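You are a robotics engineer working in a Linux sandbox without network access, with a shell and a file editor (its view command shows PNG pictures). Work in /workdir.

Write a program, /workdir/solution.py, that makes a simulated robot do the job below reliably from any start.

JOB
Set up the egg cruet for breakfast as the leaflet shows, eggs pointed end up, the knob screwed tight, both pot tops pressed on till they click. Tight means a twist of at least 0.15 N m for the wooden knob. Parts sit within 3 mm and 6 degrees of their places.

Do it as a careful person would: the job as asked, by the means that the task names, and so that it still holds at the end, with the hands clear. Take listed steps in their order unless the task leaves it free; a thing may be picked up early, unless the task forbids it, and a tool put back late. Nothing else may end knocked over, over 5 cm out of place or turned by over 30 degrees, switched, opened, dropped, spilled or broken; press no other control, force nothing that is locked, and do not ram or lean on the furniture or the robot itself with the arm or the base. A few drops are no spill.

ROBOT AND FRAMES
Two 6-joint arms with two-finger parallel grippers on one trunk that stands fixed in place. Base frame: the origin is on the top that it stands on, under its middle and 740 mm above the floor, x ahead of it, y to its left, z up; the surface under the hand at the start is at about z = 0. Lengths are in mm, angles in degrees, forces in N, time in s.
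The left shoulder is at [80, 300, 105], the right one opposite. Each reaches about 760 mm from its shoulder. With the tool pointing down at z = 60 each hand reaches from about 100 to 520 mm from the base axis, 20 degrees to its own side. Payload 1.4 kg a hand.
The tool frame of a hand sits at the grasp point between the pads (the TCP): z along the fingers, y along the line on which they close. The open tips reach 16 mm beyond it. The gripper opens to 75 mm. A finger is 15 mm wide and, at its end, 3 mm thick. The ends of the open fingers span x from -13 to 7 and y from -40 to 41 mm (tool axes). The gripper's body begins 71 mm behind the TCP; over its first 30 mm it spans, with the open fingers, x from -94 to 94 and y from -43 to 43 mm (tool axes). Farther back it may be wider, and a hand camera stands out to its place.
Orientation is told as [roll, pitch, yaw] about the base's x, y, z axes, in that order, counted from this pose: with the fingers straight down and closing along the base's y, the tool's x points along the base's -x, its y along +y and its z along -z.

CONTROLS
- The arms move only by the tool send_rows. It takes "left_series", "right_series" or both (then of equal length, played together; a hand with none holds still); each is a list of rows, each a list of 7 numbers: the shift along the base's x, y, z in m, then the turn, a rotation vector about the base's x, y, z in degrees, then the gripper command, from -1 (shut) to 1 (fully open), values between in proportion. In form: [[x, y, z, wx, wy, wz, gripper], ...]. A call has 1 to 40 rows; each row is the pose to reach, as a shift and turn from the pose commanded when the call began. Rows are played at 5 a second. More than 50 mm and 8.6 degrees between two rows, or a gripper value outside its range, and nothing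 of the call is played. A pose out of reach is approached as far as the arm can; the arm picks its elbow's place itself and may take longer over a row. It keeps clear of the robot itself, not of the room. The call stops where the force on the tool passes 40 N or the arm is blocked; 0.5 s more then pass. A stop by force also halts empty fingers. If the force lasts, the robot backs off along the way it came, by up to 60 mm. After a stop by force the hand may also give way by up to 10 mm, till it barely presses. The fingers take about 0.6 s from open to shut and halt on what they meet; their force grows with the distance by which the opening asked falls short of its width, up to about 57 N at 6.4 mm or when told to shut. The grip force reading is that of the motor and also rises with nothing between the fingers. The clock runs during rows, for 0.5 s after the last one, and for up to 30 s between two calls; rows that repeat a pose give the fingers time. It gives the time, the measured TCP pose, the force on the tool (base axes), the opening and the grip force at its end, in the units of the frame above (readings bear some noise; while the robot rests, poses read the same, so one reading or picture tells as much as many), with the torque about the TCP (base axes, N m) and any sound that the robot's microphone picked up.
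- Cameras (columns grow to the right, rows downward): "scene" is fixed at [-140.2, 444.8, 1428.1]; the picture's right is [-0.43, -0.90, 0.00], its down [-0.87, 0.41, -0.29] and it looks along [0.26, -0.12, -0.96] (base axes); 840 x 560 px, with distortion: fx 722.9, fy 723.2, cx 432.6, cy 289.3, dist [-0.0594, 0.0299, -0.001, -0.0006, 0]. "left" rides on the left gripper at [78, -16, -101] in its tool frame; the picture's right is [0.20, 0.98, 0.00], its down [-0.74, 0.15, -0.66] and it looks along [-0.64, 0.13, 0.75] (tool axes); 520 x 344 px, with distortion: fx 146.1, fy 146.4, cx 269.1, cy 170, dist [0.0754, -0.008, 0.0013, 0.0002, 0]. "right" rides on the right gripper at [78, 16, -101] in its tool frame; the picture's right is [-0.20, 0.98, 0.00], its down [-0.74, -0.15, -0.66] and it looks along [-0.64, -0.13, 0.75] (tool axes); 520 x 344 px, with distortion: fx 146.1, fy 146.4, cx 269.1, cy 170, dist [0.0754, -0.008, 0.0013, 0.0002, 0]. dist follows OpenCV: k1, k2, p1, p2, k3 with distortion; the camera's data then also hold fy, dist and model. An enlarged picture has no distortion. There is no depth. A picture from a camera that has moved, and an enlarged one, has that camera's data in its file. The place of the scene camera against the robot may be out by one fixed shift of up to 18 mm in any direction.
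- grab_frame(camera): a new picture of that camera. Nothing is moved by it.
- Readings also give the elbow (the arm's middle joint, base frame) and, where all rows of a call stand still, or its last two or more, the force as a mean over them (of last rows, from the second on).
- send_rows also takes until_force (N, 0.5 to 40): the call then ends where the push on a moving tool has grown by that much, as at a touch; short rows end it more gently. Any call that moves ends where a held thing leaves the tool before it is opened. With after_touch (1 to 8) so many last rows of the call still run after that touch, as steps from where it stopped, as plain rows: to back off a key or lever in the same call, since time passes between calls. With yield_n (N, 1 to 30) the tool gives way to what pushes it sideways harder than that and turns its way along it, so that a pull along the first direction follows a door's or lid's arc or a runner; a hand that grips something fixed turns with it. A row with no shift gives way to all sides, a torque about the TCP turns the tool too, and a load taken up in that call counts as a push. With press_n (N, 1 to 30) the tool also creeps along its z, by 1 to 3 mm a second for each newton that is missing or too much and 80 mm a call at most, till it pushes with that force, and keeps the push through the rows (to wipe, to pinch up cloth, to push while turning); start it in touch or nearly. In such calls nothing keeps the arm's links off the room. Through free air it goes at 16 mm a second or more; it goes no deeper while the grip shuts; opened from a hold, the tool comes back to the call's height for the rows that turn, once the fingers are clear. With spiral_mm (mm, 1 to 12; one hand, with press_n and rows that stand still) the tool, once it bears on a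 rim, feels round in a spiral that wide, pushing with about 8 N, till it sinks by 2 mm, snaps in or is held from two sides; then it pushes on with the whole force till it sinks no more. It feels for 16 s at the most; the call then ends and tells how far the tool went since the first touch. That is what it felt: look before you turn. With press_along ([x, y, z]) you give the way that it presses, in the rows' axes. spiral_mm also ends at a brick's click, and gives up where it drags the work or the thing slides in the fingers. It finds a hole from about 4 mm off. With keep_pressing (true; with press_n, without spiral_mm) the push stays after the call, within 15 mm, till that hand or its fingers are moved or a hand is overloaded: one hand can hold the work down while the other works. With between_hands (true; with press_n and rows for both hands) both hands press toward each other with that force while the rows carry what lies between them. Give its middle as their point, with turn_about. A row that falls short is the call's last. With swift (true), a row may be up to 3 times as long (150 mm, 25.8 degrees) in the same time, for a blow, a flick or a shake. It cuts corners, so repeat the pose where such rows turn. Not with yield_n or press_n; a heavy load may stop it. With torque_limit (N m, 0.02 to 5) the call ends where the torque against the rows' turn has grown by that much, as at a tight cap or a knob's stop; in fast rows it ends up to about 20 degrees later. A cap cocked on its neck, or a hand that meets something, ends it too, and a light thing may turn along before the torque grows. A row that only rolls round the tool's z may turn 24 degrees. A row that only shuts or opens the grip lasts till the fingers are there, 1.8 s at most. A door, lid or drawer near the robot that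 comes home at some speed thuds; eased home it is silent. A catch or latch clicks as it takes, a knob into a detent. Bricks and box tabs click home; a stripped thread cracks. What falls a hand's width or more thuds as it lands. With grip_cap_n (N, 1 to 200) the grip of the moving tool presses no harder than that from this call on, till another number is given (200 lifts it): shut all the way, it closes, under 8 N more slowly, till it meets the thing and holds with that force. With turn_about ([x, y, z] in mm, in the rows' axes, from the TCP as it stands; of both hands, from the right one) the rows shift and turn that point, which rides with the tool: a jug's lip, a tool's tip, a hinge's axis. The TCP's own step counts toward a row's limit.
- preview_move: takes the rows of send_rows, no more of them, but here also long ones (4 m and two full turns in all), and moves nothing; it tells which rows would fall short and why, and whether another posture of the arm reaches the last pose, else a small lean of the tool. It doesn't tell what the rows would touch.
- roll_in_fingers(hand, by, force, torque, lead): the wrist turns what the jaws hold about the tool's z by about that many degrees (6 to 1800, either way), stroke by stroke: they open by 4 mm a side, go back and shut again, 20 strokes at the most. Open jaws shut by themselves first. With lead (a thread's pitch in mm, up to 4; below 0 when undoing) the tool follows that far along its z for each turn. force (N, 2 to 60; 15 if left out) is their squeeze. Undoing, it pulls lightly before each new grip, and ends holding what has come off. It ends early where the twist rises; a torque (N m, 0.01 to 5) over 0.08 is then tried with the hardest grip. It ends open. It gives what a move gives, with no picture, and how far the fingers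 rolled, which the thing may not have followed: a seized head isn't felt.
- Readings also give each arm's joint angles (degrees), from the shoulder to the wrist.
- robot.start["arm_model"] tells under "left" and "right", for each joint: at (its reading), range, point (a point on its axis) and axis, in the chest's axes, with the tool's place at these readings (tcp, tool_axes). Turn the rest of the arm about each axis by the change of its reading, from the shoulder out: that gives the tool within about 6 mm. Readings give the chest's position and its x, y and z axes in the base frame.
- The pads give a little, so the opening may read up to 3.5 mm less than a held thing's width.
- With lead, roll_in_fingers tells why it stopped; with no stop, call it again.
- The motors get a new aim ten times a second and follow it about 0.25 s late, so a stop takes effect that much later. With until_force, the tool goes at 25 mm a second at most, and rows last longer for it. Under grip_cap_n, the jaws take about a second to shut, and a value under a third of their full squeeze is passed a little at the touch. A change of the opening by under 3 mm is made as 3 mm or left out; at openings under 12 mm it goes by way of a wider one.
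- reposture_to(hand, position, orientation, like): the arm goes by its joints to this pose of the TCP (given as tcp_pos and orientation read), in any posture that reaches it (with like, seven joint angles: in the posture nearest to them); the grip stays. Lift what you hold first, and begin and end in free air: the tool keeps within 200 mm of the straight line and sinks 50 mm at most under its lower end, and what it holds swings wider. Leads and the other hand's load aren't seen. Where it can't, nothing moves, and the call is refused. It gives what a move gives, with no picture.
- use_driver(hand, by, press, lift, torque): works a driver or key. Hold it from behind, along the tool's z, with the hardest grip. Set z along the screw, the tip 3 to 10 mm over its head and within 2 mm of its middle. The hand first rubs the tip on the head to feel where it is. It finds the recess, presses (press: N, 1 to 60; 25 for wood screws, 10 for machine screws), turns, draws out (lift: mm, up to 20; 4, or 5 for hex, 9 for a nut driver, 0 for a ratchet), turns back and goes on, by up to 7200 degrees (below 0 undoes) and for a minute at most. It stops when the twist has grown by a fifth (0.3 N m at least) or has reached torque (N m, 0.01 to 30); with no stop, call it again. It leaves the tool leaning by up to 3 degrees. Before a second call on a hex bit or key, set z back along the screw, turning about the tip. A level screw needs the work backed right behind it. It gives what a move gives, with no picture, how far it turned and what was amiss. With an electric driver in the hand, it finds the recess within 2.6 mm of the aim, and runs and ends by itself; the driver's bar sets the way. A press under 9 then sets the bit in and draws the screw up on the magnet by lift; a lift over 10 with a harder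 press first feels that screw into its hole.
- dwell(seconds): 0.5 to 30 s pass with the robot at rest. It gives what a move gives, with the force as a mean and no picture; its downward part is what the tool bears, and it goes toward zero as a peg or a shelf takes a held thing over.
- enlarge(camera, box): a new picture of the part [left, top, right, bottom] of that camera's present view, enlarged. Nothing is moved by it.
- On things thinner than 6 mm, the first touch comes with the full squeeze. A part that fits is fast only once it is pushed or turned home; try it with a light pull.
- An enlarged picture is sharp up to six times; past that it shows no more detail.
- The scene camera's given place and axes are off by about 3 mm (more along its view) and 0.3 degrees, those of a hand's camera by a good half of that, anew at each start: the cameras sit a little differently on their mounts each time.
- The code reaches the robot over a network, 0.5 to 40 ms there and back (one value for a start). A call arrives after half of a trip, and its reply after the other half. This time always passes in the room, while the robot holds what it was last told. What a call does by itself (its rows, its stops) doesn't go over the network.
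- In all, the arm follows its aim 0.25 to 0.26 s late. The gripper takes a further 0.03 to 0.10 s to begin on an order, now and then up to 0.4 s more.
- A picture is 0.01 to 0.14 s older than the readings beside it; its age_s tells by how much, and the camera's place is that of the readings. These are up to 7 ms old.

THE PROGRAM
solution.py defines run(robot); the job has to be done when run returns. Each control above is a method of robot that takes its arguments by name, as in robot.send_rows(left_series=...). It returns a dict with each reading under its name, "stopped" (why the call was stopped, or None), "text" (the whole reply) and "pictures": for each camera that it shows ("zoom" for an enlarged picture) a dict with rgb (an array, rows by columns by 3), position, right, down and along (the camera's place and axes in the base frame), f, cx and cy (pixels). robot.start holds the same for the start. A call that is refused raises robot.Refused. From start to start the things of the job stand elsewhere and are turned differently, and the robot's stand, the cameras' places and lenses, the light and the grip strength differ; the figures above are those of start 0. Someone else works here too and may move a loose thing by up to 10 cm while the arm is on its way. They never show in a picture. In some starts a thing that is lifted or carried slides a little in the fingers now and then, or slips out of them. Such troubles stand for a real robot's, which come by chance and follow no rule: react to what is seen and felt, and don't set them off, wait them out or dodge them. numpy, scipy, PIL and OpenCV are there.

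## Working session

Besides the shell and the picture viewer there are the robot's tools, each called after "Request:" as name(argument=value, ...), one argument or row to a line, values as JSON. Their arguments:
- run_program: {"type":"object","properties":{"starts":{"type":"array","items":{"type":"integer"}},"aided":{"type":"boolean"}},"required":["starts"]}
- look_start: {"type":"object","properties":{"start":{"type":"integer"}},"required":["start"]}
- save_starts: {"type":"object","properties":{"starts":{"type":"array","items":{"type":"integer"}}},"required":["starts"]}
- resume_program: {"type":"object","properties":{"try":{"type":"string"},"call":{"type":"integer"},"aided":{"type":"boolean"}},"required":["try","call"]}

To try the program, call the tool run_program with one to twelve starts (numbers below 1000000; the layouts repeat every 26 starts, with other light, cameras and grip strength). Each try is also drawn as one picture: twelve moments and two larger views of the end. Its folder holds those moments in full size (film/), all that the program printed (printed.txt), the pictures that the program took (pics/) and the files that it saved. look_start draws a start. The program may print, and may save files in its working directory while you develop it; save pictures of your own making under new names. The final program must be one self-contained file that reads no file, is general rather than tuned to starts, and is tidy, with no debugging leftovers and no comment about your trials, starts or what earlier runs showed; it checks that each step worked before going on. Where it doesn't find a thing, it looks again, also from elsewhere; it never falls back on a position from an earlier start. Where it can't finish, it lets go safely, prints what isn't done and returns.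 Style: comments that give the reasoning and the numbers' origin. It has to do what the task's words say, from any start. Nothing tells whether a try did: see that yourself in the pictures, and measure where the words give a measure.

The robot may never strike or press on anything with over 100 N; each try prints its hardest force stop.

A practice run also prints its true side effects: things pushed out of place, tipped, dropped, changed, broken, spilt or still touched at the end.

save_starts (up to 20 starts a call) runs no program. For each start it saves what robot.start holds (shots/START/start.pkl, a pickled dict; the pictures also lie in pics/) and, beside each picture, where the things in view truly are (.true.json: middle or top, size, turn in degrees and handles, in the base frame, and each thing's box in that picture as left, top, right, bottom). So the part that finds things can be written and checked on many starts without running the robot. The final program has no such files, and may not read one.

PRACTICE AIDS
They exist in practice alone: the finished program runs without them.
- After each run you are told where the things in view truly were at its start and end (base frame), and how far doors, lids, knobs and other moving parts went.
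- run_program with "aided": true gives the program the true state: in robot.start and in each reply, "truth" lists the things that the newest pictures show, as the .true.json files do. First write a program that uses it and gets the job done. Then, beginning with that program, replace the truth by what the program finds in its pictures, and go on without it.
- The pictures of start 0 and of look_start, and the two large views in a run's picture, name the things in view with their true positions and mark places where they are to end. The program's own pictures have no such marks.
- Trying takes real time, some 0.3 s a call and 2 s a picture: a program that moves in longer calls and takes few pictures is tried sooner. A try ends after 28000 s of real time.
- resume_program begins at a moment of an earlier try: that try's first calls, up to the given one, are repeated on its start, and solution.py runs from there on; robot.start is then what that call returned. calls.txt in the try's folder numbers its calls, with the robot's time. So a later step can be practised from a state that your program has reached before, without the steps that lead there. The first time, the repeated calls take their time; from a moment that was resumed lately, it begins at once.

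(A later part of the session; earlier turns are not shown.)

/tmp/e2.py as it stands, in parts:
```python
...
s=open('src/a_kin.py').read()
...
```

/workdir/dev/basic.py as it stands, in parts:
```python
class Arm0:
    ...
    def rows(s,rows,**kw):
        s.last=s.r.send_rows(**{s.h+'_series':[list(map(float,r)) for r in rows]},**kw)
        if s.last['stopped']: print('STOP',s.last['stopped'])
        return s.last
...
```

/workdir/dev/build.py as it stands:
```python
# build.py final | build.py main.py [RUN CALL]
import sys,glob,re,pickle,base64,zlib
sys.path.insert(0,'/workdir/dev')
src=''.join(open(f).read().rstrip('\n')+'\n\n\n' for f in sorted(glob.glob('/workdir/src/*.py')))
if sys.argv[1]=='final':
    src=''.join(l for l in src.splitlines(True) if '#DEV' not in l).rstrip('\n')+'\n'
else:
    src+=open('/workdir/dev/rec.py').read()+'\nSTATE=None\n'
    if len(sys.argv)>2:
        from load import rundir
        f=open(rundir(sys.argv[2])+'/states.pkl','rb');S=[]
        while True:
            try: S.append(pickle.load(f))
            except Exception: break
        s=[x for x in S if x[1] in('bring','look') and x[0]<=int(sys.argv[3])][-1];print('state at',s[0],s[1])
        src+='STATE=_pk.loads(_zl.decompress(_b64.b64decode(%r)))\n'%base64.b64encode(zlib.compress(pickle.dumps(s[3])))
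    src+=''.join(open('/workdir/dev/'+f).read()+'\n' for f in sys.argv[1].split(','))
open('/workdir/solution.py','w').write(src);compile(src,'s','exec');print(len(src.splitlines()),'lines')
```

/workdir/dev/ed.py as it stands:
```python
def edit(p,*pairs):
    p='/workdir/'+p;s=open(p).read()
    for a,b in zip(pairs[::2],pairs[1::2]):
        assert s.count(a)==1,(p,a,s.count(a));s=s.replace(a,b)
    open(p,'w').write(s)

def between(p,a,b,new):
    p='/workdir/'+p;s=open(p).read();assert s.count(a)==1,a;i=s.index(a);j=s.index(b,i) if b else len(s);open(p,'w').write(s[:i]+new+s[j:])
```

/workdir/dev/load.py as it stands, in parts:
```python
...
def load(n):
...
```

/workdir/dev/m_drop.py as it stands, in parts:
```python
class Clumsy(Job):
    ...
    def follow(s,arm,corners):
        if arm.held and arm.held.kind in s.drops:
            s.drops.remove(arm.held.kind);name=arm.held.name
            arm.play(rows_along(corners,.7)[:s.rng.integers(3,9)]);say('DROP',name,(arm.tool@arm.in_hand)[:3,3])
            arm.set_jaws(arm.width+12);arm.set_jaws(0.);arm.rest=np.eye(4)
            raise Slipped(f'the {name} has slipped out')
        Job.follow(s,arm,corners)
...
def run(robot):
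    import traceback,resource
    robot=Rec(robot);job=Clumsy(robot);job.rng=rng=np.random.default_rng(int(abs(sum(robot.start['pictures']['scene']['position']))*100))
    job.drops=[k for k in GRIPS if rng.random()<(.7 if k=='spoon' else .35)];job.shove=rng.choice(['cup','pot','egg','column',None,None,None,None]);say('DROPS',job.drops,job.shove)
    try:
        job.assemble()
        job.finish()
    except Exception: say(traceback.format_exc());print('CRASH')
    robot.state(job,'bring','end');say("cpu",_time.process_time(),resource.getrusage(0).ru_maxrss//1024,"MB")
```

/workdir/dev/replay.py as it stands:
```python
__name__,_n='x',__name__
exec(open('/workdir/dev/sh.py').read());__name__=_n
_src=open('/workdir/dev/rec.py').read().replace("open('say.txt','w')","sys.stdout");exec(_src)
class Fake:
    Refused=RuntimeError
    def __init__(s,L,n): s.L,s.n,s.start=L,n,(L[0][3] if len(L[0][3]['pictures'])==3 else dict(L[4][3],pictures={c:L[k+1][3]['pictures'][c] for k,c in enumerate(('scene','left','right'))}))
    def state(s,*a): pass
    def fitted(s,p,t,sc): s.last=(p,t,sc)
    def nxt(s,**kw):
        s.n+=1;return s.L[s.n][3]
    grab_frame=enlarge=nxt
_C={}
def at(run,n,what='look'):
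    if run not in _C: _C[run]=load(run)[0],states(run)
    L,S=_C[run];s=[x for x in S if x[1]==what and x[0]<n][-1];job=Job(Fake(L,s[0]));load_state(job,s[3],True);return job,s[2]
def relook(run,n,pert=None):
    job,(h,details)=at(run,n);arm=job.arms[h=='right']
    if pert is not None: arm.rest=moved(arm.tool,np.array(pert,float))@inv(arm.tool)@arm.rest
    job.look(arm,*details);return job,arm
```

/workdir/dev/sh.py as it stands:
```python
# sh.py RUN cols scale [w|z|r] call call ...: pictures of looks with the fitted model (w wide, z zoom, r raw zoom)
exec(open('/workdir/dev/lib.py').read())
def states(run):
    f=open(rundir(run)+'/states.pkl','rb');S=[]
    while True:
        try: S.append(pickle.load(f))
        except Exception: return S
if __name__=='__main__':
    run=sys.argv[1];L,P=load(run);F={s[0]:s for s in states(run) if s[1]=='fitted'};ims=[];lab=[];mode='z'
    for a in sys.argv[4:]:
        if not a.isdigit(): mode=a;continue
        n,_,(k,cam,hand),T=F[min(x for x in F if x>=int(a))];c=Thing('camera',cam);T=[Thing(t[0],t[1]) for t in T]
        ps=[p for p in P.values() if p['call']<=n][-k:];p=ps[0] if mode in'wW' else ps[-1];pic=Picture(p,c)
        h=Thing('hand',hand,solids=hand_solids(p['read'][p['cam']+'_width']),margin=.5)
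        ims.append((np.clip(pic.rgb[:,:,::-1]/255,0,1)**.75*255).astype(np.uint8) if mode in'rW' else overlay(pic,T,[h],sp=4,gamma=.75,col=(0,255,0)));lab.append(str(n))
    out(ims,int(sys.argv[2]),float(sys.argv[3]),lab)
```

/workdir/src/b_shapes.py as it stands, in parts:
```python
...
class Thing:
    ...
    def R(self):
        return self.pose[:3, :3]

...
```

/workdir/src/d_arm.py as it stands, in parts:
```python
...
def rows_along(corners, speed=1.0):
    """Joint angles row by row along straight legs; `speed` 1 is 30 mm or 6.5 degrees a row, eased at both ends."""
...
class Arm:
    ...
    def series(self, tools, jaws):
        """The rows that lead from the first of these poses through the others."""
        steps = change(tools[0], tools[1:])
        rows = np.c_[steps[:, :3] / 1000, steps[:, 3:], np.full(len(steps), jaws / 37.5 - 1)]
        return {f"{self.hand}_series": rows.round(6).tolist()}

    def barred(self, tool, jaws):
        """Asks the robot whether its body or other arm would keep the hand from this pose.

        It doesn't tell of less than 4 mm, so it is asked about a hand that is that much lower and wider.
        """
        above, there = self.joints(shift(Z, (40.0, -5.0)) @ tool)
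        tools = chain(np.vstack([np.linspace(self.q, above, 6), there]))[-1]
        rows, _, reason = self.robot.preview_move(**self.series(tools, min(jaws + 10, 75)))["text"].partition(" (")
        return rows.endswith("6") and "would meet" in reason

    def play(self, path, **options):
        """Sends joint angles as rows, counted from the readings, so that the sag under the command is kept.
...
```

```bash
cd /workdir && export OMP_NUM_THREADS=1; awk '$1>=355 && $1<=376' runs/037_start232/say.txt | cut -c1-170; echo ...; awk '$1>=412 && $1<=520' runs/037_start232/say.txt | grep -v "look\|held" | cut -c1-170 | head -50; cat > /tmp/t.py <<'EOF'
exec(open('/workdir/dev/replay.py').read())
L,_=load('37_232')
for n,name,kw,r,_ in L[355:425]:
    if name=='preview_move': print(n,r['text'][:330])
print(L[374][3]['text'][:300])
L,_=load('37_238');print(L[1083][3]['text'][:200],L[1084][3]['text'][:400],L[1084][3]['right_joint angles'],L[1083][3]['right_joint angles'])
EOF
python /tmp/t.py
```

```text
356 look left 0.58  cam [-0.43  0.18  0.07 -0.01  0.05 -0.04] column0.30/66 spoon0.29/28
356   PLACED silver 0.82 144.0 [-0.59  0.04 -0.04] 0.65 0.0
356   double 0.0
356 travel left 3 [ 55. -14.  96.  73.   0.  -0.]
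359 BARRED right 2.76 [  47.61 -163.88   19.38]
361 MOVE gold right 4.41 [  49. -163.    0.] to [338.   4.  60.] lean 5 yaw 180 
361 travel right 3 [105. -28. 143.  63.   5.  75.]
366 look right 0.11 BARE cam [ 0.19 -1.03 -0.62 -0.1  -0.02 -0.  ] gold0.11/140
367   second look gold 0.56 127.0 [-5.83  2.79  0.    0.    0.    0.  ]
367   steer [ 4.32 -2.37  0.16  0.37  0.1  -0.19]
370 look right 0.84 BARE cam [-0.96 -0.22 -2.43 -0.03 -0.01  0.05]
370   steer [-2.74 -0.78 -2.27 -0.26 -0.23  0.01]
373 look right 0.85 BARE cam [-0.19  0.23 -0.08  0.11  0.03  0.01]
373   steer [-1.96  0.33 14.15 -0.14 -0.1  -0.08]
376 look right 0.83 BARE cam [-0.05  0.14  0.12  0.19  0.01  0.02]
376   steer [-1.98  0.21 14.17  0.05 -0.19 -0.05]
...
412   lifted 30.6 tilt 7.58 [-1.  -1.7 -3.5]
412 TROUBLE the gold has turned in the fingers 
414 BARRED right 4.15 [340.05  -0.65  78.29]
415 BARRED right 7.62 [333.46   4.19  78.29]
416 BARRED right 9.15 [340.05  -0.65  78.29]
417 BARRED right 10.56 [334.34   6.47  78.29]
418 BARRED right 11.5 [ 268.34 -169.85   22.29]
419 BARRED right 11.94 [212.28   2.91  18.29]
420 MOVE gold right 12.16 [  45. -162.    9.] to [ 264. -168.    4.] lean -33 yaw 1 RELAY
420 travel right 3 [  2. -13. 125.  68.  33. -91.]
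426 travel right 2 [  4.  -8. 145.  40.  30. -95.]
429   steer [ 3.85 -0.03  3.98  0.52  0.31 -0.71]
432   steer [-1.82  0.98  0.1  -0.63  0.1   0.1 ]
435   steer [ 0.53 -0.69 -0.82 -0.41 -0.01  0.2 ]
436   sink -1.5 -0.14 [-0.4  1.1  2.4] [0.56 0.36 0.   0.5  0.01 0.09]
440   PLACED gold 0.85 129.0 [ 0.56  0.45 -1.09] 0.13 0.0
440   double 0.0
442 MOVE gold right 1.13 [ 265. -168.    4.] to [339.   4.  60.] lean 15 yaw 75 
442 travel right 4 [ 34.  -8. 128.  47.  10.  40.]
446   steer [ 1.31 -0.64  4.09 -0.16 -0.57 -0.2 ]
449   steer [-0.21  0.77  0.43  0.19  0.15  0.28]
449   thing gold 0.79 155.0 [ 264.74 -167.24    4.  ]
450   shut 31.0 26.8 [-0.39  0.95 -0.57  0.28  0.12  0.28] [0.9 1.2 0.8]
453   lifted 31.0 tilt 0.82 [-0.6  1.1 -2.3]
453 travel right 3 [39. 19. 66. 68.  5.  7.]
457 travel right 2 [49. 26. 78. 59. -0. -1.]
460   steer [ 2.35  2.56  1.86  1.14 -1.5  -0.76]
463   steer [-2.3   1.69  0.41 -0.48  0.03  0.61]
466   steer [ 0.08  0.71 -3.67 -0.25  0.16  0.1 ]
469   steer [ 0.41 -0.46 -0.24  0.05  0.08 -0.21]
470   sink 3.26 3.55 [1.3 2.4 0.7] [ 0.33  0.49  0.    0.2  -0.06 -0.2 ]
471   sink -1.79 -1.35 [2.3 1.4 0.6] [ 0.48  0.52  0.    0.2  -0.06 -0.2 ]
473   press 4.0 [337.43   2.02  78.08] [-0.3  1.   5.8]
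474   press 8.0 [337.74   1.71  77.49] [-2.4 -3.   5.1]
475   !! right None snap 31.0 [-2.1 -2.6  9. ]
475   press 12.0 [336.65   2.88  75.86] [-2.1 -2.6  9. ]
480   PLACED gold 0.82 141.0 [ 0.22 -0.58 -0.81] 0.28 0.0
480   double 0.0
480 travel right 3 [-55. -14.  96.  73.  -0.   0.]
484 MOVE egg left 3.65 [421. 380.   4.] to [385.  56.  40.] lean 10 yaw 15 
484 travel left 3 [14. 23. 85. 63. -1.  1.]
487   steer [-0.54  3.84  4.4  -0.76 -0.72 -0.38]
490   steer [ 0.38 -0.4  -0.7   0.17  0.19  0.28]
493   steer [ 0.52 -0.25 -0.47  0.45  0.16  0.27]
493   thing egg 0.83 213.0 [421.6  378.95   4.  ]
494   shut 40.3 8.5 [-0.07  0.25 -2.71  0.35  0.55  0.17] [-0.5  0.2  0.2]
497   lifted 40.3 tilt 0.76 [ 5.4  0.7 -1. ]
497 travel left 2 [-26.  14.  61.  72.  -8. -15.]
500 travel left 2 [-36.  29.  72.  70.  -3.  -8.]
503   steer [-0.19 -2.65  8.49 -0.84 -1.06 -1.01]
358 every row is in reach
359 right hand would fall short: row 6 (row 6: the arm would meet the robot's body; short by 25.0 mm and 0.0 degrees; no clear posture reaches the last pose from here; it does with the tool turned by [-13.0, -7.0, -1.0] degrees about the base axes)
360 every row is in reach
361 right hand would fall short: row 4, 5, 6 (row 4: joint 6 at its end (1 is at the shoulder); short by 54.0 mm and 167.0 degrees; no clear posture reaches the last pose from here; it does with the tool turned by [-11.0, -11.0, 1.0] degrees about the base axes)
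397 every row is in reach
398 right hand would fall short: row 5, 6 (row 5: the arm would meet the robot's body; short by 24.0 mm and 259.0 degrees; no clear posture reaches the last pose from here; it does with the tool turned by [-14.0, 0.0, -4.0] degrees about the base axes)
399 every row is in reach
400 right hand would fall short: row 6 (row 6: the arm would meet the robot's body; short by 27.0 mm and 0.0 degrees; no clear posture reaches the last pose from here; it does with the tool turned by [-21.0, -21.0, 0.0] degrees about the base axes)
401 every row is in reach
402 every row is in reach
414 right hand would fall short: row 1, 2, 3, 4, 5, 6 (row 1: the arm would meet the robot's body; short by 8.0 mm and 22.0 degrees; another posture of the arm reaches the last pose)
415 right hand would fall short: row 1, 2, 3, 4, 5, 6 (row 1: the arm would meet the robot's body; short by 8.0 mm and 0.0 degrees; another posture of the arm reaches the last pose)
416 right hand would fall short: row 1, 2, 3, 4, 5, 6 (row 1: the arm would meet the robot's body; short by 8.0 mm and 22.0 degrees; another posture of the arm reaches the last pose)
417 right hand would fall short: row 1, 2, 3, 4, 5, 6 (row 1: the arm would meet the robot's body; short by 13.0 mm and 2.0 degrees; another posture of the arm reaches the last pose)
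418 right hand would fall short: row 1, 2, 3, 4, 5, 6 (row 1: the arm would meet the robot's body; short by 12.0 mm and 17.0 degrees; another posture of the arm reaches the last pose)
419 right hand would fall short: row 2, 3, 4, 5, 6 (row 2: the arm would meet the robot's body; short by 43.0 mm and 8.0 degrees; another posture of the arm reaches the last pose)
420 right hand would fall short: row 4, 5, 6 (row 4: joint 6 at its end (1 is at the shoulder); short by 28.0 mm and 112.0 degrees; another posture of the arm reaches the last pose)
t: 481.7
left_tcp_pos: [203.3, 505.1, 221.3]
left_orientation: [-0.1, -25.2, 55.2]
left_force: [0.5, -1.2, -0.6]
left_wrist_torque: [0.03, 0.01, 0.03]
left_width: 43.9
left_gripper_force: 0.1
left_joint angles: [-55.1, -14.3, 0.0, 95.6, 73.6, 89.9, 0.1]
left_elbow: [34.1, 263.1, 361.0]
right_tcp_pos
t: 1398.9
left_tcp_pos: [204.1, 502.7, 218.6]
left_orientation: [0.0, -24.7, 54.9]
left_force: [0.4, -0.4, 0.0]
left_wrist_torque: [-0.01, 0.01, 0.02]
left_width: 37.5
left_gripper_force: 0.1
left_joi t: 1400.0
left_tcp_pos: [204.2, 502.6, 218.6]
left_orientation: [0.0, -24.7, 54.8]
left_force: [0.1, 0.2, 0.3]
left_wrist_torque: [-0.01, -0.02, -0.02]
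left_width: 37.5
left_gripper_force: 0.1
left_joint angles: [-54.5, -14.4, 0.0, 96.2, 73.5, 90.1, 0.3]
left_elbow: [32.9, 263.1, 361.0]
right_tcp_pos: [161.4, -277.0, 259.4]
right_orientation: [20.1, -46.5, -22.0]
right_force: [0.9, 0.7, 1.2]
right [19.4, -57.9, 0.0, 108.4, 80.6, 101.1, 27.6] [21.1, -46.9, 0.0, 102.1, 79.3, 103.5, 24.7]
```

```bash
cd /workdir && export OMP_NUM_THREADS=1; cat > /tmp/t.py <<'EOF'
import pickle,glob,re,collections
C=collections.Counter();ex={}
for f in sorted(glob.glob('/workdir/runs/03[4-8]*/log.pkl')):
    h=open(f,'rb')
    while True:
        try: n,name,kw,r,_=pickle.load(h)
        except Exception: break
        if name=='preview_move':
            k=re.sub(r'[-\d., \[\]]{2,}',' # ',r['text']).replace('left','H').replace('right','H');C[k]+=1;ex.setdefault(k,[]).append((f.split('/')[3][4:],n,r['text'].partition(' (')[0][-14:]))
for k,v in C.most_common(): print(v,k,ex[k][:4])
EOF
python /tmp/t.py
```

```text
773 every row is in reach [('start215', 61, 'ow is in reach'), ('start215', 62, 'ow is in reach'), ('start215', 102, 'ow is in reach'), ('start215', 103, 'ow is in reach')]
36 H hand would fall short: row # (row # : the arm would meet the other arm; short by # mm and # degrees; no clear posture reaches the last pose from here; it does with the tool turned by # degrees about the base axes) [('start215', 574, 'hort: row 5, 6'), ('start215', 857, 'hort: row 5, 6'), ('start215', 910, 'hort: row 5, 6'), ('start215', 911, 'hort: row 5, 6')]
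8 H hand would fall short: row # (row # : joint # at its end ( # is at the shoulder); short by # mm and # degrees; another posture of the arm reaches the last pose) [('start218', 143, 'l short: row 5'), ('start219', 663, 'hort: row 5, 6'), ('start220', 868, 'hort: row 5, 6'), ('start223', 69, 'hort: row 5, 6')]
6 H hand would fall short: row # (row # : the arm would meet the robot's body; short by # mm and # degrees; another posture of the arm reaches the last pose) [('start232', 414, ' 2, 3, 4, 5, 6'), ('start232', 415, ' 2, 3, 4, 5, 6'), ('start232', 416, ' 2, 3, 4, 5, 6'), ('start232', 417, ' 2, 3, 4, 5, 6')]
3 H hand would fall short: row # (row # : the arm would meet the other arm; short by # mm and # degrees; another posture of the arm reaches the last pose) [('start215', 328, 't: row 4, 5, 6'), ('start218', 333, 't: row 4, 5, 6'), ('start218', 611, 'hort: row 5, 6')]
3 H hand would fall short: row # (row # : the arm would meet the other arm; short by # mm and # degrees; no clear posture reaches the last pose from here) [('start215', 573, 't: row 4, 5, 6'), ('start224', 331, 'hort: row 5, 6'), ('start224', 1015, 'hort: row 5, 6')]
3 H hand would fall short: row # (row # : the arm would meet the robot's body; short by # mm and # degrees; no clear posture reaches the last pose from here; it does with the tool turned by # degrees about the base axes) [('start232', 359, 'l short: row 6'), ('start232', 398, 'hort: row 5, 6'), ('start232', 400, 'l short: row 6')]
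1 H hand would fall short: row # (row # : joint # at its end ( # is at the shoulder); short by # mm and # degrees; no clear posture reaches the last pose from here; it does with the tool turned by # degrees about the base axes) [('start232', 361, 't: row 4, 5, 6')]
```

```bash
cd /workdir && export OMP_NUM_THREADS=1 && cat > /tmp/e5.py <<'EOF'
exec(open('dev/ed.py').read())
edit('src/d_arm.py',
'''        rows, _, reason = self.robot.preview_move(**self.series(tools, min(jaws + 10, 75)))["text"].partition(" (")
        return rows.endswith("6") and "would meet" in reason
''','''        return "no clear posture" in self.robot.preview_move(**self.series(tools, min(jaws + 10, 75)))["text"]
''')
edit('dev/m_drop.py',
"arm.play(rows_along(corners,.7)[:s.rng.integers(3,9)])","R=rows_along(corners,.7);arm.play(R[:s.rng.integers(3,9) if s.rng.random()<.7 else s.rng.integers(3,max(len(R),4))])",
"(.7 if k=='spoon' else .35)","(.9 if k=='spoon' else .6 if k=='egg' else .3)",
"['cup','pot','egg','column',None,None,None,None]","[None]")
EOF
python /tmp/e5.py; python dev/build.py m_drop.py
```

```text
2196 lines
```

Request:
run_program(
  starts=[239,240,241,242,243,244,245,246,247,248],
  aided=true,
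)

```text
start 239: the program ran to its end; ended at 1810 s after 1324 calls; force stops 0; side effects: none; picture: runs/039_start239/film.png
truly, at the start (base frame, mm): cruet base middle [363.0, 68.0, 63.0], turned 80.0 degrees; column middle [430.0, 272.0, 45.0], turned -90.0 degrees; teal egg cup middle [62.0, 501.0, 23.0], turned 51.0 degrees; boiled egg middle [335.0, 442.0, 32.0], turned -90.0 degrees; teal egg cup middle [275.0, 362.0, 27.0], turned 88.0 degrees; boiled egg middle [335.0, 357.0, 32.0], turned -90.0 degrees; teal egg cup middle [240.0, 272.0, 27.0], turned -90.0 degrees; boiled egg middle [430.0, 442.0, 32.0], turned -90.0 degrees; teal egg cup middle [335.0, 272.0, 27.0], turned -90.0 degrees; boiled egg middle [430.0, 357.0, 32.0], turned -90.0 degrees; salt pot middle [355.0, -249.0, 31.0], turned -90.0 degrees; pepper pot middle [355.0, -315.0, 31.0], turned -90.0 degrees; spoon gallery middle [340.0, -156.0, 13.0], turned -78.0 degrees; egg spoon middle [445.0, -149.0, 61.0], turned -90.0 degrees; egg spoon middle [445.0, -199.0, 61.0], turned -90.0 degrees; egg spoon middle [445.0, -249.0, 61.0], turned -90.0 degrees
truly, at the end (base frame, mm): cruet base middle [363.0, 68.0, 63.0], turned 80.0 degrees; column middle [362.0, 68.0, 55.0], turned -130.0 degrees; teal egg cup middle [307.0, 29.0, 37.0], turned -64.0 degrees; boiled egg middle [308.0, 29.0, 67.0], turned 179.0 degrees; teal egg cup middle [418.0, 107.0, 37.0], turned 49.0 degrees; boiled egg middle [417.0, 107.0, 67.0], turned -145.0 degrees; teal egg cup middle [324.0, 123.0, 37.0], turned -85.0 degrees; boiled egg middle [402.0, 12.0, 67.0], turned -144.0 degrees; teal egg cup middle [402.0, 12.0, 37.0], turned -76.0 degrees; boiled egg middle [324.0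, 123.0, 67.0], turned -130.0 degrees; salt pot middle [346.0, -28.0, 41.0], turned -55.0 degrees; pepper pot middle [379.0, 165.0, 41.0], turned -56.0 degrees; spoon gallery middle [363.0, 68.0, 104.0], turned -10.0 degrees; egg spoon middle [357.0, 33.0, 83.0], turned -11.0 degrees; egg spoon middle [327.0, 75.0, 83.0], turned -101.0 degrees; egg spoon middle [370.0, 103.0, 83.0], turned 170.0 degrees
Setback: the cup has slipped out
Setback: the egg has slipped out
Setback: the spoon has slipped out
Setback: the spoon has turned in the fingers
Setback: the fingers did not close on the spoon
The cruet is set up.

start 240: the program ran to its end; ended at 1098 s after 918 calls; force stops 0; side effects: none; picture: runs/039_start240/film.png
truly, at the start (base frame, mm): cruet base middle [266.0, 90.0, 63.0], turned 6.0 degrees; column middle [406.0, 271.0, 45.0], turned -90.0 degrees; teal egg cup middle [217.0, 442.0, 27.0], turned -90.0 degrees; boiled egg middle [312.0, 441.0, 32.0], turned -90.0 degrees; boiled egg middle [312.0, 356.0, 32.0], turned -90.0 degrees; teal egg cup middle [216.0, 272.0, 27.0], turned -90.0 degrees; boiled egg middle [407.0, 441.0, 32.0], turned -90.0 degrees; teal egg cup middle [311.0, 271.0, 27.0], turned -90.0 degrees; boiled egg middle [407.0, 356.0, 32.0], turned -90.0 degrees; salt pot middle [350.0, -248.0, 31.0], turned -90.0 degrees; pepper pot middle [350.0, -314.0, 31.0], turned -90.0 degrees; spoon gallery middle [335.0, -155.0, 13.0], turned -78.0 degrees; egg spoon middle [440.0, -148.0, 61.0], turned -90.0 degrees; egg spoon middle [440.0, -198.0, 61.0], turned -90.0 degrees; egg spoon middle [440.0, -248.0, 61.0], turned -90.0 degrees; egg spoon middle [440.0, -298.0, 61.0], turned -90.0 degrees
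truly, at the end (base frame, mm): cruet base middle [266.0, 90.0, 63.0], turned 6.0 degrees; column middle [266.0, 89.0, 55.0], turned -133.0 degrees; teal egg cup middle [223.0, 37.0, 37.0], turned 169.0 degrees; boiled egg middle [223.0, 37.0, 67.0], turned -70.0 degrees; teal egg cup middle [213.0, 133.0, 37.0], turned 95.0 degrees; boiled egg middle [319.0, 47.0, 67.0], turned -131.0 degrees; teal egg cup middle [319.0, 47.0, 37.0], turned -160.0 degrees; boiled egg middle [336.0, 147.0, 35.0], turned -126.0 degrees; teal egg cup middle [314.0, 210.0, 25.0], turned 60.0 degrees; boiled egg middle [212.0, 132.0, 67.0], turned -129.0 degrees; salt pot middle [169.0, 79.0, 41.0], turned -19.0 degrees; pepper pot middle [363.0, 99.0, 41.0], turned -141.0 degrees; spoon gallery middle [335.0, -155.0, 13.0], turned -78.0 degrees; egg spoon middle [440.0, -148.0, 61.0], turned -90.0 degrees; egg spoon middle [440.0, -198.0, 61.0], turned -90.0 degrees; egg spoon middle [440.0, -248.0, 61.0], turned -90.0 degrees
Setback: the column has slipped out
Setback: the salt has slipped out
Setback: the pepper has slipped out
Setback: the egg has slipped out
Setback: the egg does not sit right
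Setback: the fingers did not close on the egg
Setback: no hand can bring the egg to its place
Setback: no hand can bring the egg to its place
Setback: no hand can bring the egg to its place
Not done: 1 x egg, 1 x gallery, 1 x knob, 4 x spoon

start 241: the program ran to its end; ended at 2031 s after 1617 calls; force stops 0; side effects: none; picture: runs/039_start241/film.png
truly, at the start (base frame, mm): cruet base middle [370.0, 119.0, 63.0], turned -105.0 degrees; column middle [430.0, 322.0, 45.0], turned -90.0 degrees; teal egg cup middle [128.0, 453.0, 23.0], turned 111.0 degrees; boiled egg middle [335.0, 492.0, 32.0], turned -90.0 degrees; teal egg cup middle [267.0, 398.0, 27.0], turned -177.0 degrees; boiled egg middle [335.0, 407.0, 32.0], turned -90.0 degrees; teal egg cup middle [240.0, 322.0, 27.0], turned -90.0 degrees; boiled egg middle [430.0, 492.0, 32.0], turned -90.0 degrees; teal egg cup middle [335.0, 322.0, 27.0], turned -90.0 degrees; boiled egg middle [430.0, 407.0, 32.0], turned -90.0 degrees; salt pot middle [350.0, -198.0, 31.0], turned -90.0 degrees; pepper pot middle [350.0, -264.0, 31.0], turned -90.0 degrees; spoon gallery middle [335.0, -105.0, 13.0], turned -78.0 degrees; egg spoon middle [440.0, -98.0, 61.0], turned -90.0 degrees; egg spoon middle [440.0, -148.0, 61.0], turned -90.0 degrees; egg spoon middle [440.0, -198.0, 61.0], turned -90.0 degrees
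truly, at the end (base frame, mm): cruet base middle [370.0, 119.0, 63.0], turned -105.0 degrees; column middle [370.0, 119.0, 55.0], turned -120.0 degrees; teal egg cup middle [429.0, 153.0, 37.0], turned 65.0 degrees; boiled egg middle [335.0, 176.0, 67.0], turned -165.0 degrees; teal egg cup middle [311.0, 84.0, 37.0], turned -178.0 degrees; boiled egg middle [312.0, 83.0, 67.0], turned 180.0 degrees; teal egg cup middle [336.0, 177.0, 37.0], turned -105.0 degrees; boiled egg middle [406.0, 60.0, 67.0], turned -73.0 degrees; teal egg cup middle [405.0, 60.0, 37.0], turned -153.0 degrees; boiled egg middle [429.0, 152.0, 67.0], turned -165.0 degrees; salt pot middle [395.0, 214.0, 41.0], turned -77.0 degrees; pepper pot middle [346.0, 24.0, 41.0], turned -45.0 degrees; spoon gallery middle [370.0, 119.0, 104.0], turned -14.0 degrees; egg spoon middle [379.0, 154.0, 83.0], turned 166.0 degrees; egg spoon middle [336.0, 127.0, 83.0], turned -105.0 degrees; egg spoon middle [404.0, 109.0, 83.0], turned 76.0 degrees
Setback: the cup has slipped out
Setback: the silver is not where it was
Setback: the silver has slipped out
Setback: the egg has slipped out
Setback: the egg has slid in the fingers
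Setback: the egg had to be put down
Setback: the gallery has slipped out
Setback: the right hand does not come to its mark
Setback: the tray is not where it was
Setback: the spoon has slipped out
Setback: the spoon has turned in the fingers
The cruet is set up.

start 242: the program ran to its end; ended at 1560 s after 1397 calls; force stops 0; side effects: none; picture: runs/039_start242/film.png
truly, at the start (base frame, mm): cruet base middle [343.0, 218.0, 63.0], turned -88.0 degrees; column middle [430.0, 422.0, 45.0], turned -90.0 degrees; teal egg cup middle [21.0, 531.0, 23.0], turned -19.0 degrees; boiled egg middle [335.0, 592.0, 32.0], turned -90.0 degrees; teal egg cup middle [103.0, 457.0, 23.0], turned -173.0 degrees; boiled egg middle [335.0, 507.0, 32.0], turned -90.0 degrees; teal egg cup middle [240.0, 422.0, 27.0], turned -90.0 degrees; boiled egg middle [430.0, 592.0, 32.0], turned -90.0 degrees; teal egg cup middle [335.0, 422.0, 27.0], turned -90.0 degrees; boiled egg middle [430.0, 507.0, 32.0], turned -90.0 degrees; salt pot middle [350.0, -98.0, 31.0], turned -90.0 degrees; pepper pot middle [350.0, -164.0, 31.0], turned -90.0 degrees; spoon gallery middle [335.0, -5.0, 13.0], turned -78.0 degrees; egg spoon middle [440.0, 2.0, 61.0], turned -90.0 degrees; egg spoon middle [440.0, -48.0, 61.0], turned -90.0 degrees; egg spoon middle [440.0, -98.0, 61.0], turned -90.0 degrees
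truly, at the end (base frame, mm): cruet base middle [343.0, 218.0, 63.0], turned -88.0 degrees; column middle [344.0, 218.0, 55.0], turned 24.0 degrees; teal egg cup middle [294.0, 264.0, 37.0], turned -137.0 degrees; boiled egg middle [293.0, 264.0, 67.0], turned -163.0 degrees; teal egg cup middle [393.0, 171.0, 37.0], turned 158.0 degrees; boiled egg middle [389.0, 267.0, 67.0], turned -104.0 degrees; teal egg cup middle [390.0, 268.0, 37.0], turned -104.0 degrees; boiled egg middle [297.0, 168.0, 67.0], turned -163.0 degrees; teal egg cup middle [297.0, 168.0, 37.0], turned -88.0 degrees; boiled egg middle [392.0, 172.0, 67.0], turned -147.0 degrees; salt pot middle [340.0, 316.0, 41.0], turned -32.0 degrees; pepper pot middle [346.0, 120.0, 41.0], turned -58.0 degrees; spoon gallery middle [344.0, 218.0, 105.0], turned 2.0 degrees; egg spoon middle [440.0, 2.0, 61.0], turned -90.0 degrees; egg spoon middle [440.0, -48.0, 61.0], turned -90.0 degrees; egg spoon middle [440.0, -98.0, 61.0], turned -90.0 degrees
Setback: the column has slipped out
Setback: the cup has slipped out
Setback: the knob has slipped out
Setback: the knob is not where it was
Setback: the knob is not where it was
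Setback: the knob is not where it was
Setback: the knob is not where it was
Setback: the knob is not where it was
Setback: the knob is not where it was
Setback: the knob is not where it was
Setback: found no knob
Not done: 1 x knob, 4 x spoon

start 243: the program ran to its end; ended at 657 s after 539 calls; force stops 0; side effects: none; picture: runs/039_start243/film.png
truly, at the start (base frame, mm): cruet base middle [338.0, 208.0, 63.0], turned -86.0 degrees; column middle [440.0, 424.0, 45.0], turned -88.0 degrees; teal egg cup middle [65.0, 528.0, 23.0], turned -96.0 degrees; boiled egg middle [338.0, 590.0, 32.0], turned -88.0 degrees; teal egg cup middle [154.0, 446.0, 23.0], turned -18.0 degrees; boiled egg middle [341.0, 505.0, 32.0], turned -88.0 degrees; teal egg cup middle [250.0, 416.0, 27.0], turned -88.0 degrees; boiled egg middle [433.0, 594.0, 32.0], turned -88.0 degrees; teal egg cup middle [345.0, 420.0, 27.0], turned -88.0 degrees; boiled egg middle [436.0, 509.0, 32.0], turned -88.0 degrees; salt pot middle [350.0, -98.0, 31.0], turned -90.0 degrees; pepper pot middle [350.0, -164.0, 31.0], turned -90.0 degrees; spoon gallery middle [335.0, -5.0, 13.0], turned -78.0 degrees; egg spoon middle [440.0, 2.0, 61.0], turned -90.0 degrees; egg spoon middle [440.0, -48.0, 61.0], turned -90.0 degrees; egg spoon middle [440.0, -98.0, 61.0], turned -90.0 degrees
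truly, at the end (base frame, mm): cruet base middle [338.0, 208.0, 63.0], turned -86.0 degrees; column middle [339.0, 208.0, 55.0], turned 169.0 degrees; teal egg cup middle [286.0, 252.0, 37.0], turned 168.0 degrees; boiled egg middle [338.0, 590.0, 32.0], turned -88.0 degrees; teal egg cup middle [389.0, 163.0, 37.0], turned -141.0 degrees; boiled egg middle [341.0, 505.0, 32.0], turned -88.0 degrees; teal egg cup middle [383.0, 260.0, 37.0], turned -129.0 degrees; boiled egg middle [433.0, 594.0, 32.0], turned -88.0 degrees; teal egg cup middle [294.0, 156.0, 37.0], turned 161.0 degrees; boiled egg middle [436.0, 509.0, 32.0], turned -88.0 degrees; salt pot middle [330.0, 305.0, 41.0], turned -26.0 degrees; pepper pot middle [346.0, 110.0, 41.0], turned -71.0 degrees; spoon gallery middle [335.0, -5.0, 13.0], turned -78.0 degrees; egg spoon middle [440.0, 2.0, 61.0], turned -90.0 degrees; egg spoon middle [440.0, -48.0, 61.0], turned -90.0 degrees; egg spoon middle [440.0, -98.0, 61.0], turned -90.0 degrees
Setback: the cup is not where it was
Setback: the silver has slipped out
Setback: the silver is not where it was
Setback: the silver is not where it was
Setback: no hand can bring the silver to its place
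Setback: the silver is not where it was
Setback: no hand can bring the silver to its place
Not done: 1 x silver, 1 x gold, 4 x egg, 1 x gallery, 1 x knob, 4 x spoon

start 244: the program ran to its end; ended at 3310 s after 1666 calls; force stops 0; side effects: none; picture: runs/039_start244/film.png
truly, at the start (base frame, mm): cruet base middle [335.0, 119.0, 63.0], turned -97.0 degrees; column middle [430.0, 322.0, 45.0], turned -90.0 degrees; teal egg cup middle [63.0, 538.0, 23.0], turned 171.0 degrees; boiled egg middle [335.0, 492.0, 32.0], turned -90.0 degrees; teal egg cup middle [261.0, 488.0, 27.0], turned -49.0 degrees; boiled egg middle [335.0, 407.0, 32.0], turned -90.0 degrees; boiled egg middle [430.0, 492.0, 32.0], turned -90.0 degrees; teal egg cup middle [335.0, 322.0, 27.0], turned -90.0 degrees; boiled egg middle [430.0, 407.0, 32.0], turned -90.0 degrees; salt pot middle [350.0, -198.0, 31.0], turned -90.0 degrees; pepper pot middle [350.0, -264.0, 31.0], turned -90.0 degrees; spoon gallery middle [335.0, -105.0, 13.0], turned -78.0 degrees; egg spoon middle [440.0, -98.0, 61.0], turned -90.0 degrees; egg spoon middle [440.0, -148.0, 61.0], turned -90.0 degrees; egg spoon middle [440.0, -198.0, 61.0], turned -90.0 degrees; egg spoon middle [440.0, -248.0, 61.0], turned -90.0 degrees
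truly, at the end (base frame, mm): cruet base middle [335.0, 119.0, 63.0], turned -97.0 degrees; column middle [336.0, 119.0, 55.0], turned 172.0 degrees; teal egg cup middle [389.0, 160.0, 37.0], turned 73.0 degrees; boiled egg middle [294.0, 173.0, 67.0], turned -156.0 degrees; teal egg cup middle [294.0, 172.0, 37.0], turned -132.0 degrees; boiled egg middle [281.0, 76.0, 67.0], turned -158.0 degrees; teal egg cup middle [377.0, 65.0, 37.0], turned -172.0 degrees; boiled egg middle [376.0, 65.0, 67.0], turned -157.0 degrees; teal egg cup middle [282.0, 77.0, 37.0], turned 172.0 degrees; boiled egg middle [390.0, 159.0, 67.0], turned -142.0 degrees; salt pot middle [347.0, 216.0, 41.0], turned -68.0 degrees; pepper pot middle [322.0, 21.0, 41.0], turned -38.0 degrees; spoon gallery middle [335.0, 119.0, 104.0], turned -7.0 degrees; egg spoon middle [339.0, 154.0, 83.0], turned 172.0 degrees; egg spoon middle [300.0, 124.0, 83.0], turned -98.0 degrees; egg spoon middle [371.0, 114.0, 83.0], turned 83.0 degrees
Setback: the spoon has slipped out
Setback: found no spoon
Setback: the spoon is not where it was
Setback: found no spoon
Setback: found no spoon
Not done: 1 x spoon

start 245: the program ran to its end; ended at 4495 s after 2599 calls; force stops 0; side effects: none; picture: runs/039_start245/film.png
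truly, at the start (base frame, mm): cruet base middle [360.0, 114.0, 63.0], turned -80.0 degrees; column middle [430.0, 322.0, 45.0], turned -90.0 degrees; teal egg cup middle [64.0, 471.0, 23.0], turned -55.0 degrees; boiled egg middle [335.0, 492.0, 32.0], turned -90.0 degrees; teal egg cup middle [270.0, 393.0, 27.0], turned -73.0 degrees; boiled egg middle [335.0, 407.0, 32.0], turned -90.0 degrees; teal egg cup middle [240.0, 322.0, 27.0], turned -90.0 degrees; boiled egg middle [430.0, 492.0, 32.0], turned -90.0 degrees; teal egg cup middle [335.0, 322.0, 27.0], turned -90.0 degrees; boiled egg middle [430.0, 407.0, 32.0], turned -90.0 degrees; salt pot middle [364.0, -198.0, 31.0], turned -89.0 degrees; pepper pot middle [364.0, -264.0, 31.0], turned -89.0 degrees; spoon gallery middle [348.0, -106.0, 13.0], turned -77.0 degrees; egg spoon middle [453.0, -98.0, 61.0], turned -89.0 degrees; egg spoon middle [453.0, -148.0, 61.0], turned -89.0 degrees; egg spoon middle [454.0, -198.0, 61.0], turned -89.0 degrees
truly, at the end (base frame, mm): cruet base middle [360.0, 114.0, 63.0], turned -81.0 degrees; column middle [361.0, 114.0, 55.0], turned -171.0 degrees; teal egg cup middle [320.0, 59.0, 37.0], turned 74.0 degrees; boiled egg middle [321.0, 59.0, 67.0], turned 174.0 degrees; teal egg cup middle [305.0, 153.0, 37.0], turned -133.0 degrees; boiled egg middle [305.0, 153.0, 67.0], turned -156.0 degrees; salt pot middle [343.0, 211.0, 41.0], turned -54.0 degrees; pepper pot middle [376.0, 18.0, 41.0], turned -150.0 degrees; spoon gallery middle [360.0, 114.0, 104.0], turned -80.0 degrees; egg spoon middle [240.0, 459.0, 6.0], turned -48.0 degrees; silver pot top middle [343.0, 211.0, 70.0], turned -36.0 degrees; gold pot top middle [376.0, 18.0, 70.0], turned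 -81.0 degrees; egg cup tray middle [335.0, 407.0, 8.0], turned -90.0 degrees; roof tray middle [335.0, 530.0, -214.0], turned -90.0 degrees; rain washer middle [353.0, 615.0, -212.0], turned -90.0 degrees; hanging ring middle [435.0, 615.0, -194.0], turned -90.0 degrees
Setback: the cup has slipped out
Setback: the fingers did not close on the cup
Setback: the cup is not where it was
Setback: found no cup
Setback: the cup has turned in the fingers
Setback: the block is not where it was
Setback: the block is not where it was
Setback: the pepper has slipped out
Setback: the silver is not where it was
Setback: the silver is not where it was
Setback: the tray is not where it was
Setback: the tray is not where it was
Setback: the pepper has slipped out
Setback: the spoon is not where it was
Setback: the egg has slipped out
Setback: the spoon is not where it was
Setback: the knob has slipped out
Setback: the spoon is not where it was
Setback: the spoon has slipped out
Setback: the spoon has turned in the fingers
Setback: the spoon does not go in
Setback: the spoon has turned in the fingers
Setback: the spoon had to be put down
CRASH

start 246: the program ran to its end; ended at 1393 s after 1106 calls; force stops 0; side effects: none; picture: runs/039_start246/film.png
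truly, at the start (base frame, mm): cruet base middle [348.0, 218.0, 63.0], turned -76.0 degrees; column middle [430.0, 422.0, 45.0], turned -90.0 degrees; teal egg cup middle [222.0, 613.0, 27.0], turned -166.0 degrees; boiled egg middle [335.0, 592.0, 32.0], turned -90.0 degrees; teal egg cup middle [108.0, 471.0, 23.0], turned -64.0 degrees; boiled egg middle [335.0, 507.0, 32.0], turned -90.0 degrees; teal egg cup middle [240.0, 422.0, 27.0], turned -90.0 degrees; boiled egg middle [430.0, 592.0, 32.0], turned -90.0 degrees; teal egg cup middle [335.0, 422.0, 27.0], turned -90.0 degrees; boiled egg middle [430.0, 507.0, 32.0], turned -90.0 degrees; salt pot middle [350.0, -98.0, 31.0], turned -90.0 degrees; pepper pot middle [350.0, -164.0, 31.0], turned -90.0 degrees; spoon gallery middle [335.0, -5.0, 13.0], turned -78.0 degrees; egg spoon middle [440.0, 2.0, 61.0], turned -90.0 degrees; egg spoon middle [440.0, -48.0, 61.0], turned -90.0 degrees; egg spoon middle [440.0, -98.0, 61.0], turned -90.0 degrees
truly, at the end (base frame, mm): cruet base middle [348.0, 218.0, 63.0], turned -76.0 degrees; column middle [347.0, 218.0, 55.0], turned 162.0 degrees; teal egg cup middle [312.0, 160.0, 37.0], turned 58.0 degrees; boiled egg middle [290.0, 254.0, 67.0], turned -8.0 degrees; teal egg cup middle [406.0, 183.0, 37.0], turned 160.0 degrees; boiled egg middle [313.0, 159.0, 67.0], turned -136.0 degrees; teal egg cup middle [289.0, 254.0, 37.0], turned -122.0 degrees; boiled egg middle [383.0, 276.0, 67.0], turned -91.0 degrees; teal egg cup middle [383.0, 277.0, 37.0], turned -91.0 degrees; boiled egg middle [406.0, 183.0, 67.0], turned -118.0 degrees; salt pot middle [324.0, 313.0, 41.0], turned -31.0 degrees; pepper pot middle [371.0, 123.0, 41.0], turned -61.0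 degrees; spoon gallery middle [348.0, 219.0, 104.0], turned 14.0 degrees; egg spoon middle [340.0, 254.0, 83.0], turned -166.0 degrees; egg spoon middle [313.0, 210.0, 83.0], turned -77.0 degrees; egg spoon middle [357.0, 183.0, 83.0], turned 13.0 degrees
Setback: the silver has slipped out
Setback: the egg has slipped out
The cruet is set up.

start 247: the program ran to its end; ended at 1507 s after 1188 calls; force stops 0; side effects: none; picture: runs/039_start247/film.png
truly, at the start (base frame, mm): cruet base middle [361.0, 204.0, 63.0], turned -6.0 degrees; column middle [434.0, 417.0, 45.0], turned -93.0 degrees; teal egg cup middle [253.0, 596.0, 27.0], turned -93.0 degrees; boiled egg middle [348.0, 592.0, 32.0], turned -93.0 degrees; teal egg cup middle [107.0, 486.0, 23.0], turned 164.0 degrees; boiled egg middle [343.0, 507.0, 32.0], turned -93.0 degrees; teal egg cup middle [244.0, 427.0, 27.0], turned -93.0 degrees; boiled egg middle [442.0, 587.0, 32.0], turned -93.0 degrees; teal egg cup middle [339.0, 422.0, 27.0], turned -93.0 degrees; boiled egg middle [438.0, 502.0, 32.0], turned -93.0 degrees; salt pot middle [350.0, -98.0, 31.0], turned -90.0 degrees; pepper pot middle [350.0, -164.0, 31.0], turned -90.0 degrees; spoon gallery middle [335.0, -5.0, 13.0], turned -78.0 degrees; egg spoon middle [440.0, 2.0, 61.0], turned -90.0 degrees; egg spoon middle [440.0, -48.0, 61.0], turned -90.0 degrees; egg spoon middle [440.0, -98.0, 61.0], turned -90.0 degrees
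truly, at the end (base frame, mm): cruet base middle [361.0, 204.0, 63.0], turned -6.0 degrees; column middle [361.0, 204.0, 55.0], turned -142.0 degrees; teal egg cup middle [319.0, 257.0, 37.0], turned 170.0 degrees; boiled egg middle [415.0, 246.0, 67.0], turned -174.0 degrees; teal egg cup middle [404.0, 151.0, 37.0], turned 23.0 degrees; boiled egg middle [309.0, 161.0, 67.0], turned -158.0 degrees; teal egg cup middle [415.0, 247.0, 37.0], turned -114.0 degrees; boiled egg middle [404.0, 151.0, 67.0], turned -158.0 degrees; teal egg cup middle [308.0, 162.0, 37.0], turned -174.0 degrees; boiled egg middle [320.0, 258.0, 67.0], turned -173.0 degrees; salt pot middle [264.0, 215.0, 41.0], turned -82.0 degrees; pepper pot middle [458.0, 193.0, 41.0], turned -67.0 degrees; spoon gallery middle [362.0, 204.0, 104.0], turned -7.0 degrees; egg spoon middle [367.0, 240.0, 83.0], turned 173.0 degrees; egg spoon middle [358.0, 168.0, 83.0], turned -7.0 degrees; egg spoon middle [397.0, 199.0, 83.0], turned 83.0 degrees
Setback: the cup is not where it was
Setback: the spoon has slipped out
The cruet is set up.

start 248: the program ran to its end; ended at 674 s after 702 calls; force stops 0; side effects: none; picture: runs/039_start248/film.png
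truly, at the start (base frame, mm): cruet base middle [328.0, 221.0, 63.0], turned -86.0 degrees; column middle [443.0, 416.0, 45.0], turned -91.0 degrees; teal egg cup middle [253.0, 660.0, 23.0], turned -41.0 degrees; boiled egg middle [352.0, 588.0, 32.0], turned -91.0 degrees; teal egg cup middle [115.0, 477.0, 23.0], turned 168.0 degrees; boiled egg middle [350.0, 503.0, 32.0], turned -91.0 degrees; teal egg cup middle [253.0, 419.0, 27.0], turned -91.0 degrees; boiled egg middle [447.0, 586.0, 32.0], turned -91.0 degrees; teal egg cup middle [348.0, 418.0, 27.0], turned -91.0 degrees; boiled egg middle [445.0, 501.0, 32.0], turned -91.0 degrees; salt pot middle [350.0, -98.0, 31.0], turned -90.0 degrees; pepper pot middle [350.0, -164.0, 31.0], turned -90.0 degrees; spoon gallery middle [335.0, -5.0, 13.0], turned -78.0 degrees; egg spoon middle [440.0, 2.0, 61.0], turned -90.0 degrees; egg spoon middle [440.0, -48.0, 61.0], turned -90.0 degrees; egg spoon middle [440.0, -98.0, 61.0], turned -90.0 degrees
truly, at the end (base frame, mm): cruet base middle [328.0, 221.0, 63.0], turned -86.0 degrees; column middle [329.0, 222.0, 55.0], turned -147.0 degrees; teal egg cup middle [305.0, 756.0, 20.0], turned -34.0 degrees; boiled egg middle [352.0, 588.0, 32.0], turned -91.0 degrees; teal egg cup middle [374.0, 272.0, 37.0], turned 142.0 degrees; boiled egg middle [350.0, 503.0, 32.0], turned -91.0 degrees; teal egg cup middle [278.0, 266.0, 37.0], turned -132.0 degrees; boiled egg middle [447.0, 586.0, 32.0], turned -91.0 degrees; teal egg cup middle [283.0, 170.0, 37.0], turned -72.0 degrees; boiled egg middle [445.0, 501.0, 32.0], turned -91.0 degrees; salt pot middle [350.0, -98.0, 31.0], turned -90.0 degrees; pepper pot middle [350.0, -164.0, 31.0], turned -90.0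 degrees; spoon gallery middle [335.0, -5.0, 13.0], turned -78.0 degrees; egg spoon middle [440.0, 2.0, 61.0], turned -90.0 degrees; egg spoon middle [440.0, -48.0, 61.0], turned -90.0 degrees; egg spoon middle [440.0, -98.0, 61.0], turned -90.0 degrees
Setback: the cup has slipped out
Setback: found no cup
Setback: found no cup
Setback: found no cup
Not done: 1 x cup, 1 x salt, 1 x pepper, 1 x silver, 1 x gold, 4 x egg, 1 x gallery, 1 x knob, 4 x spoon
```

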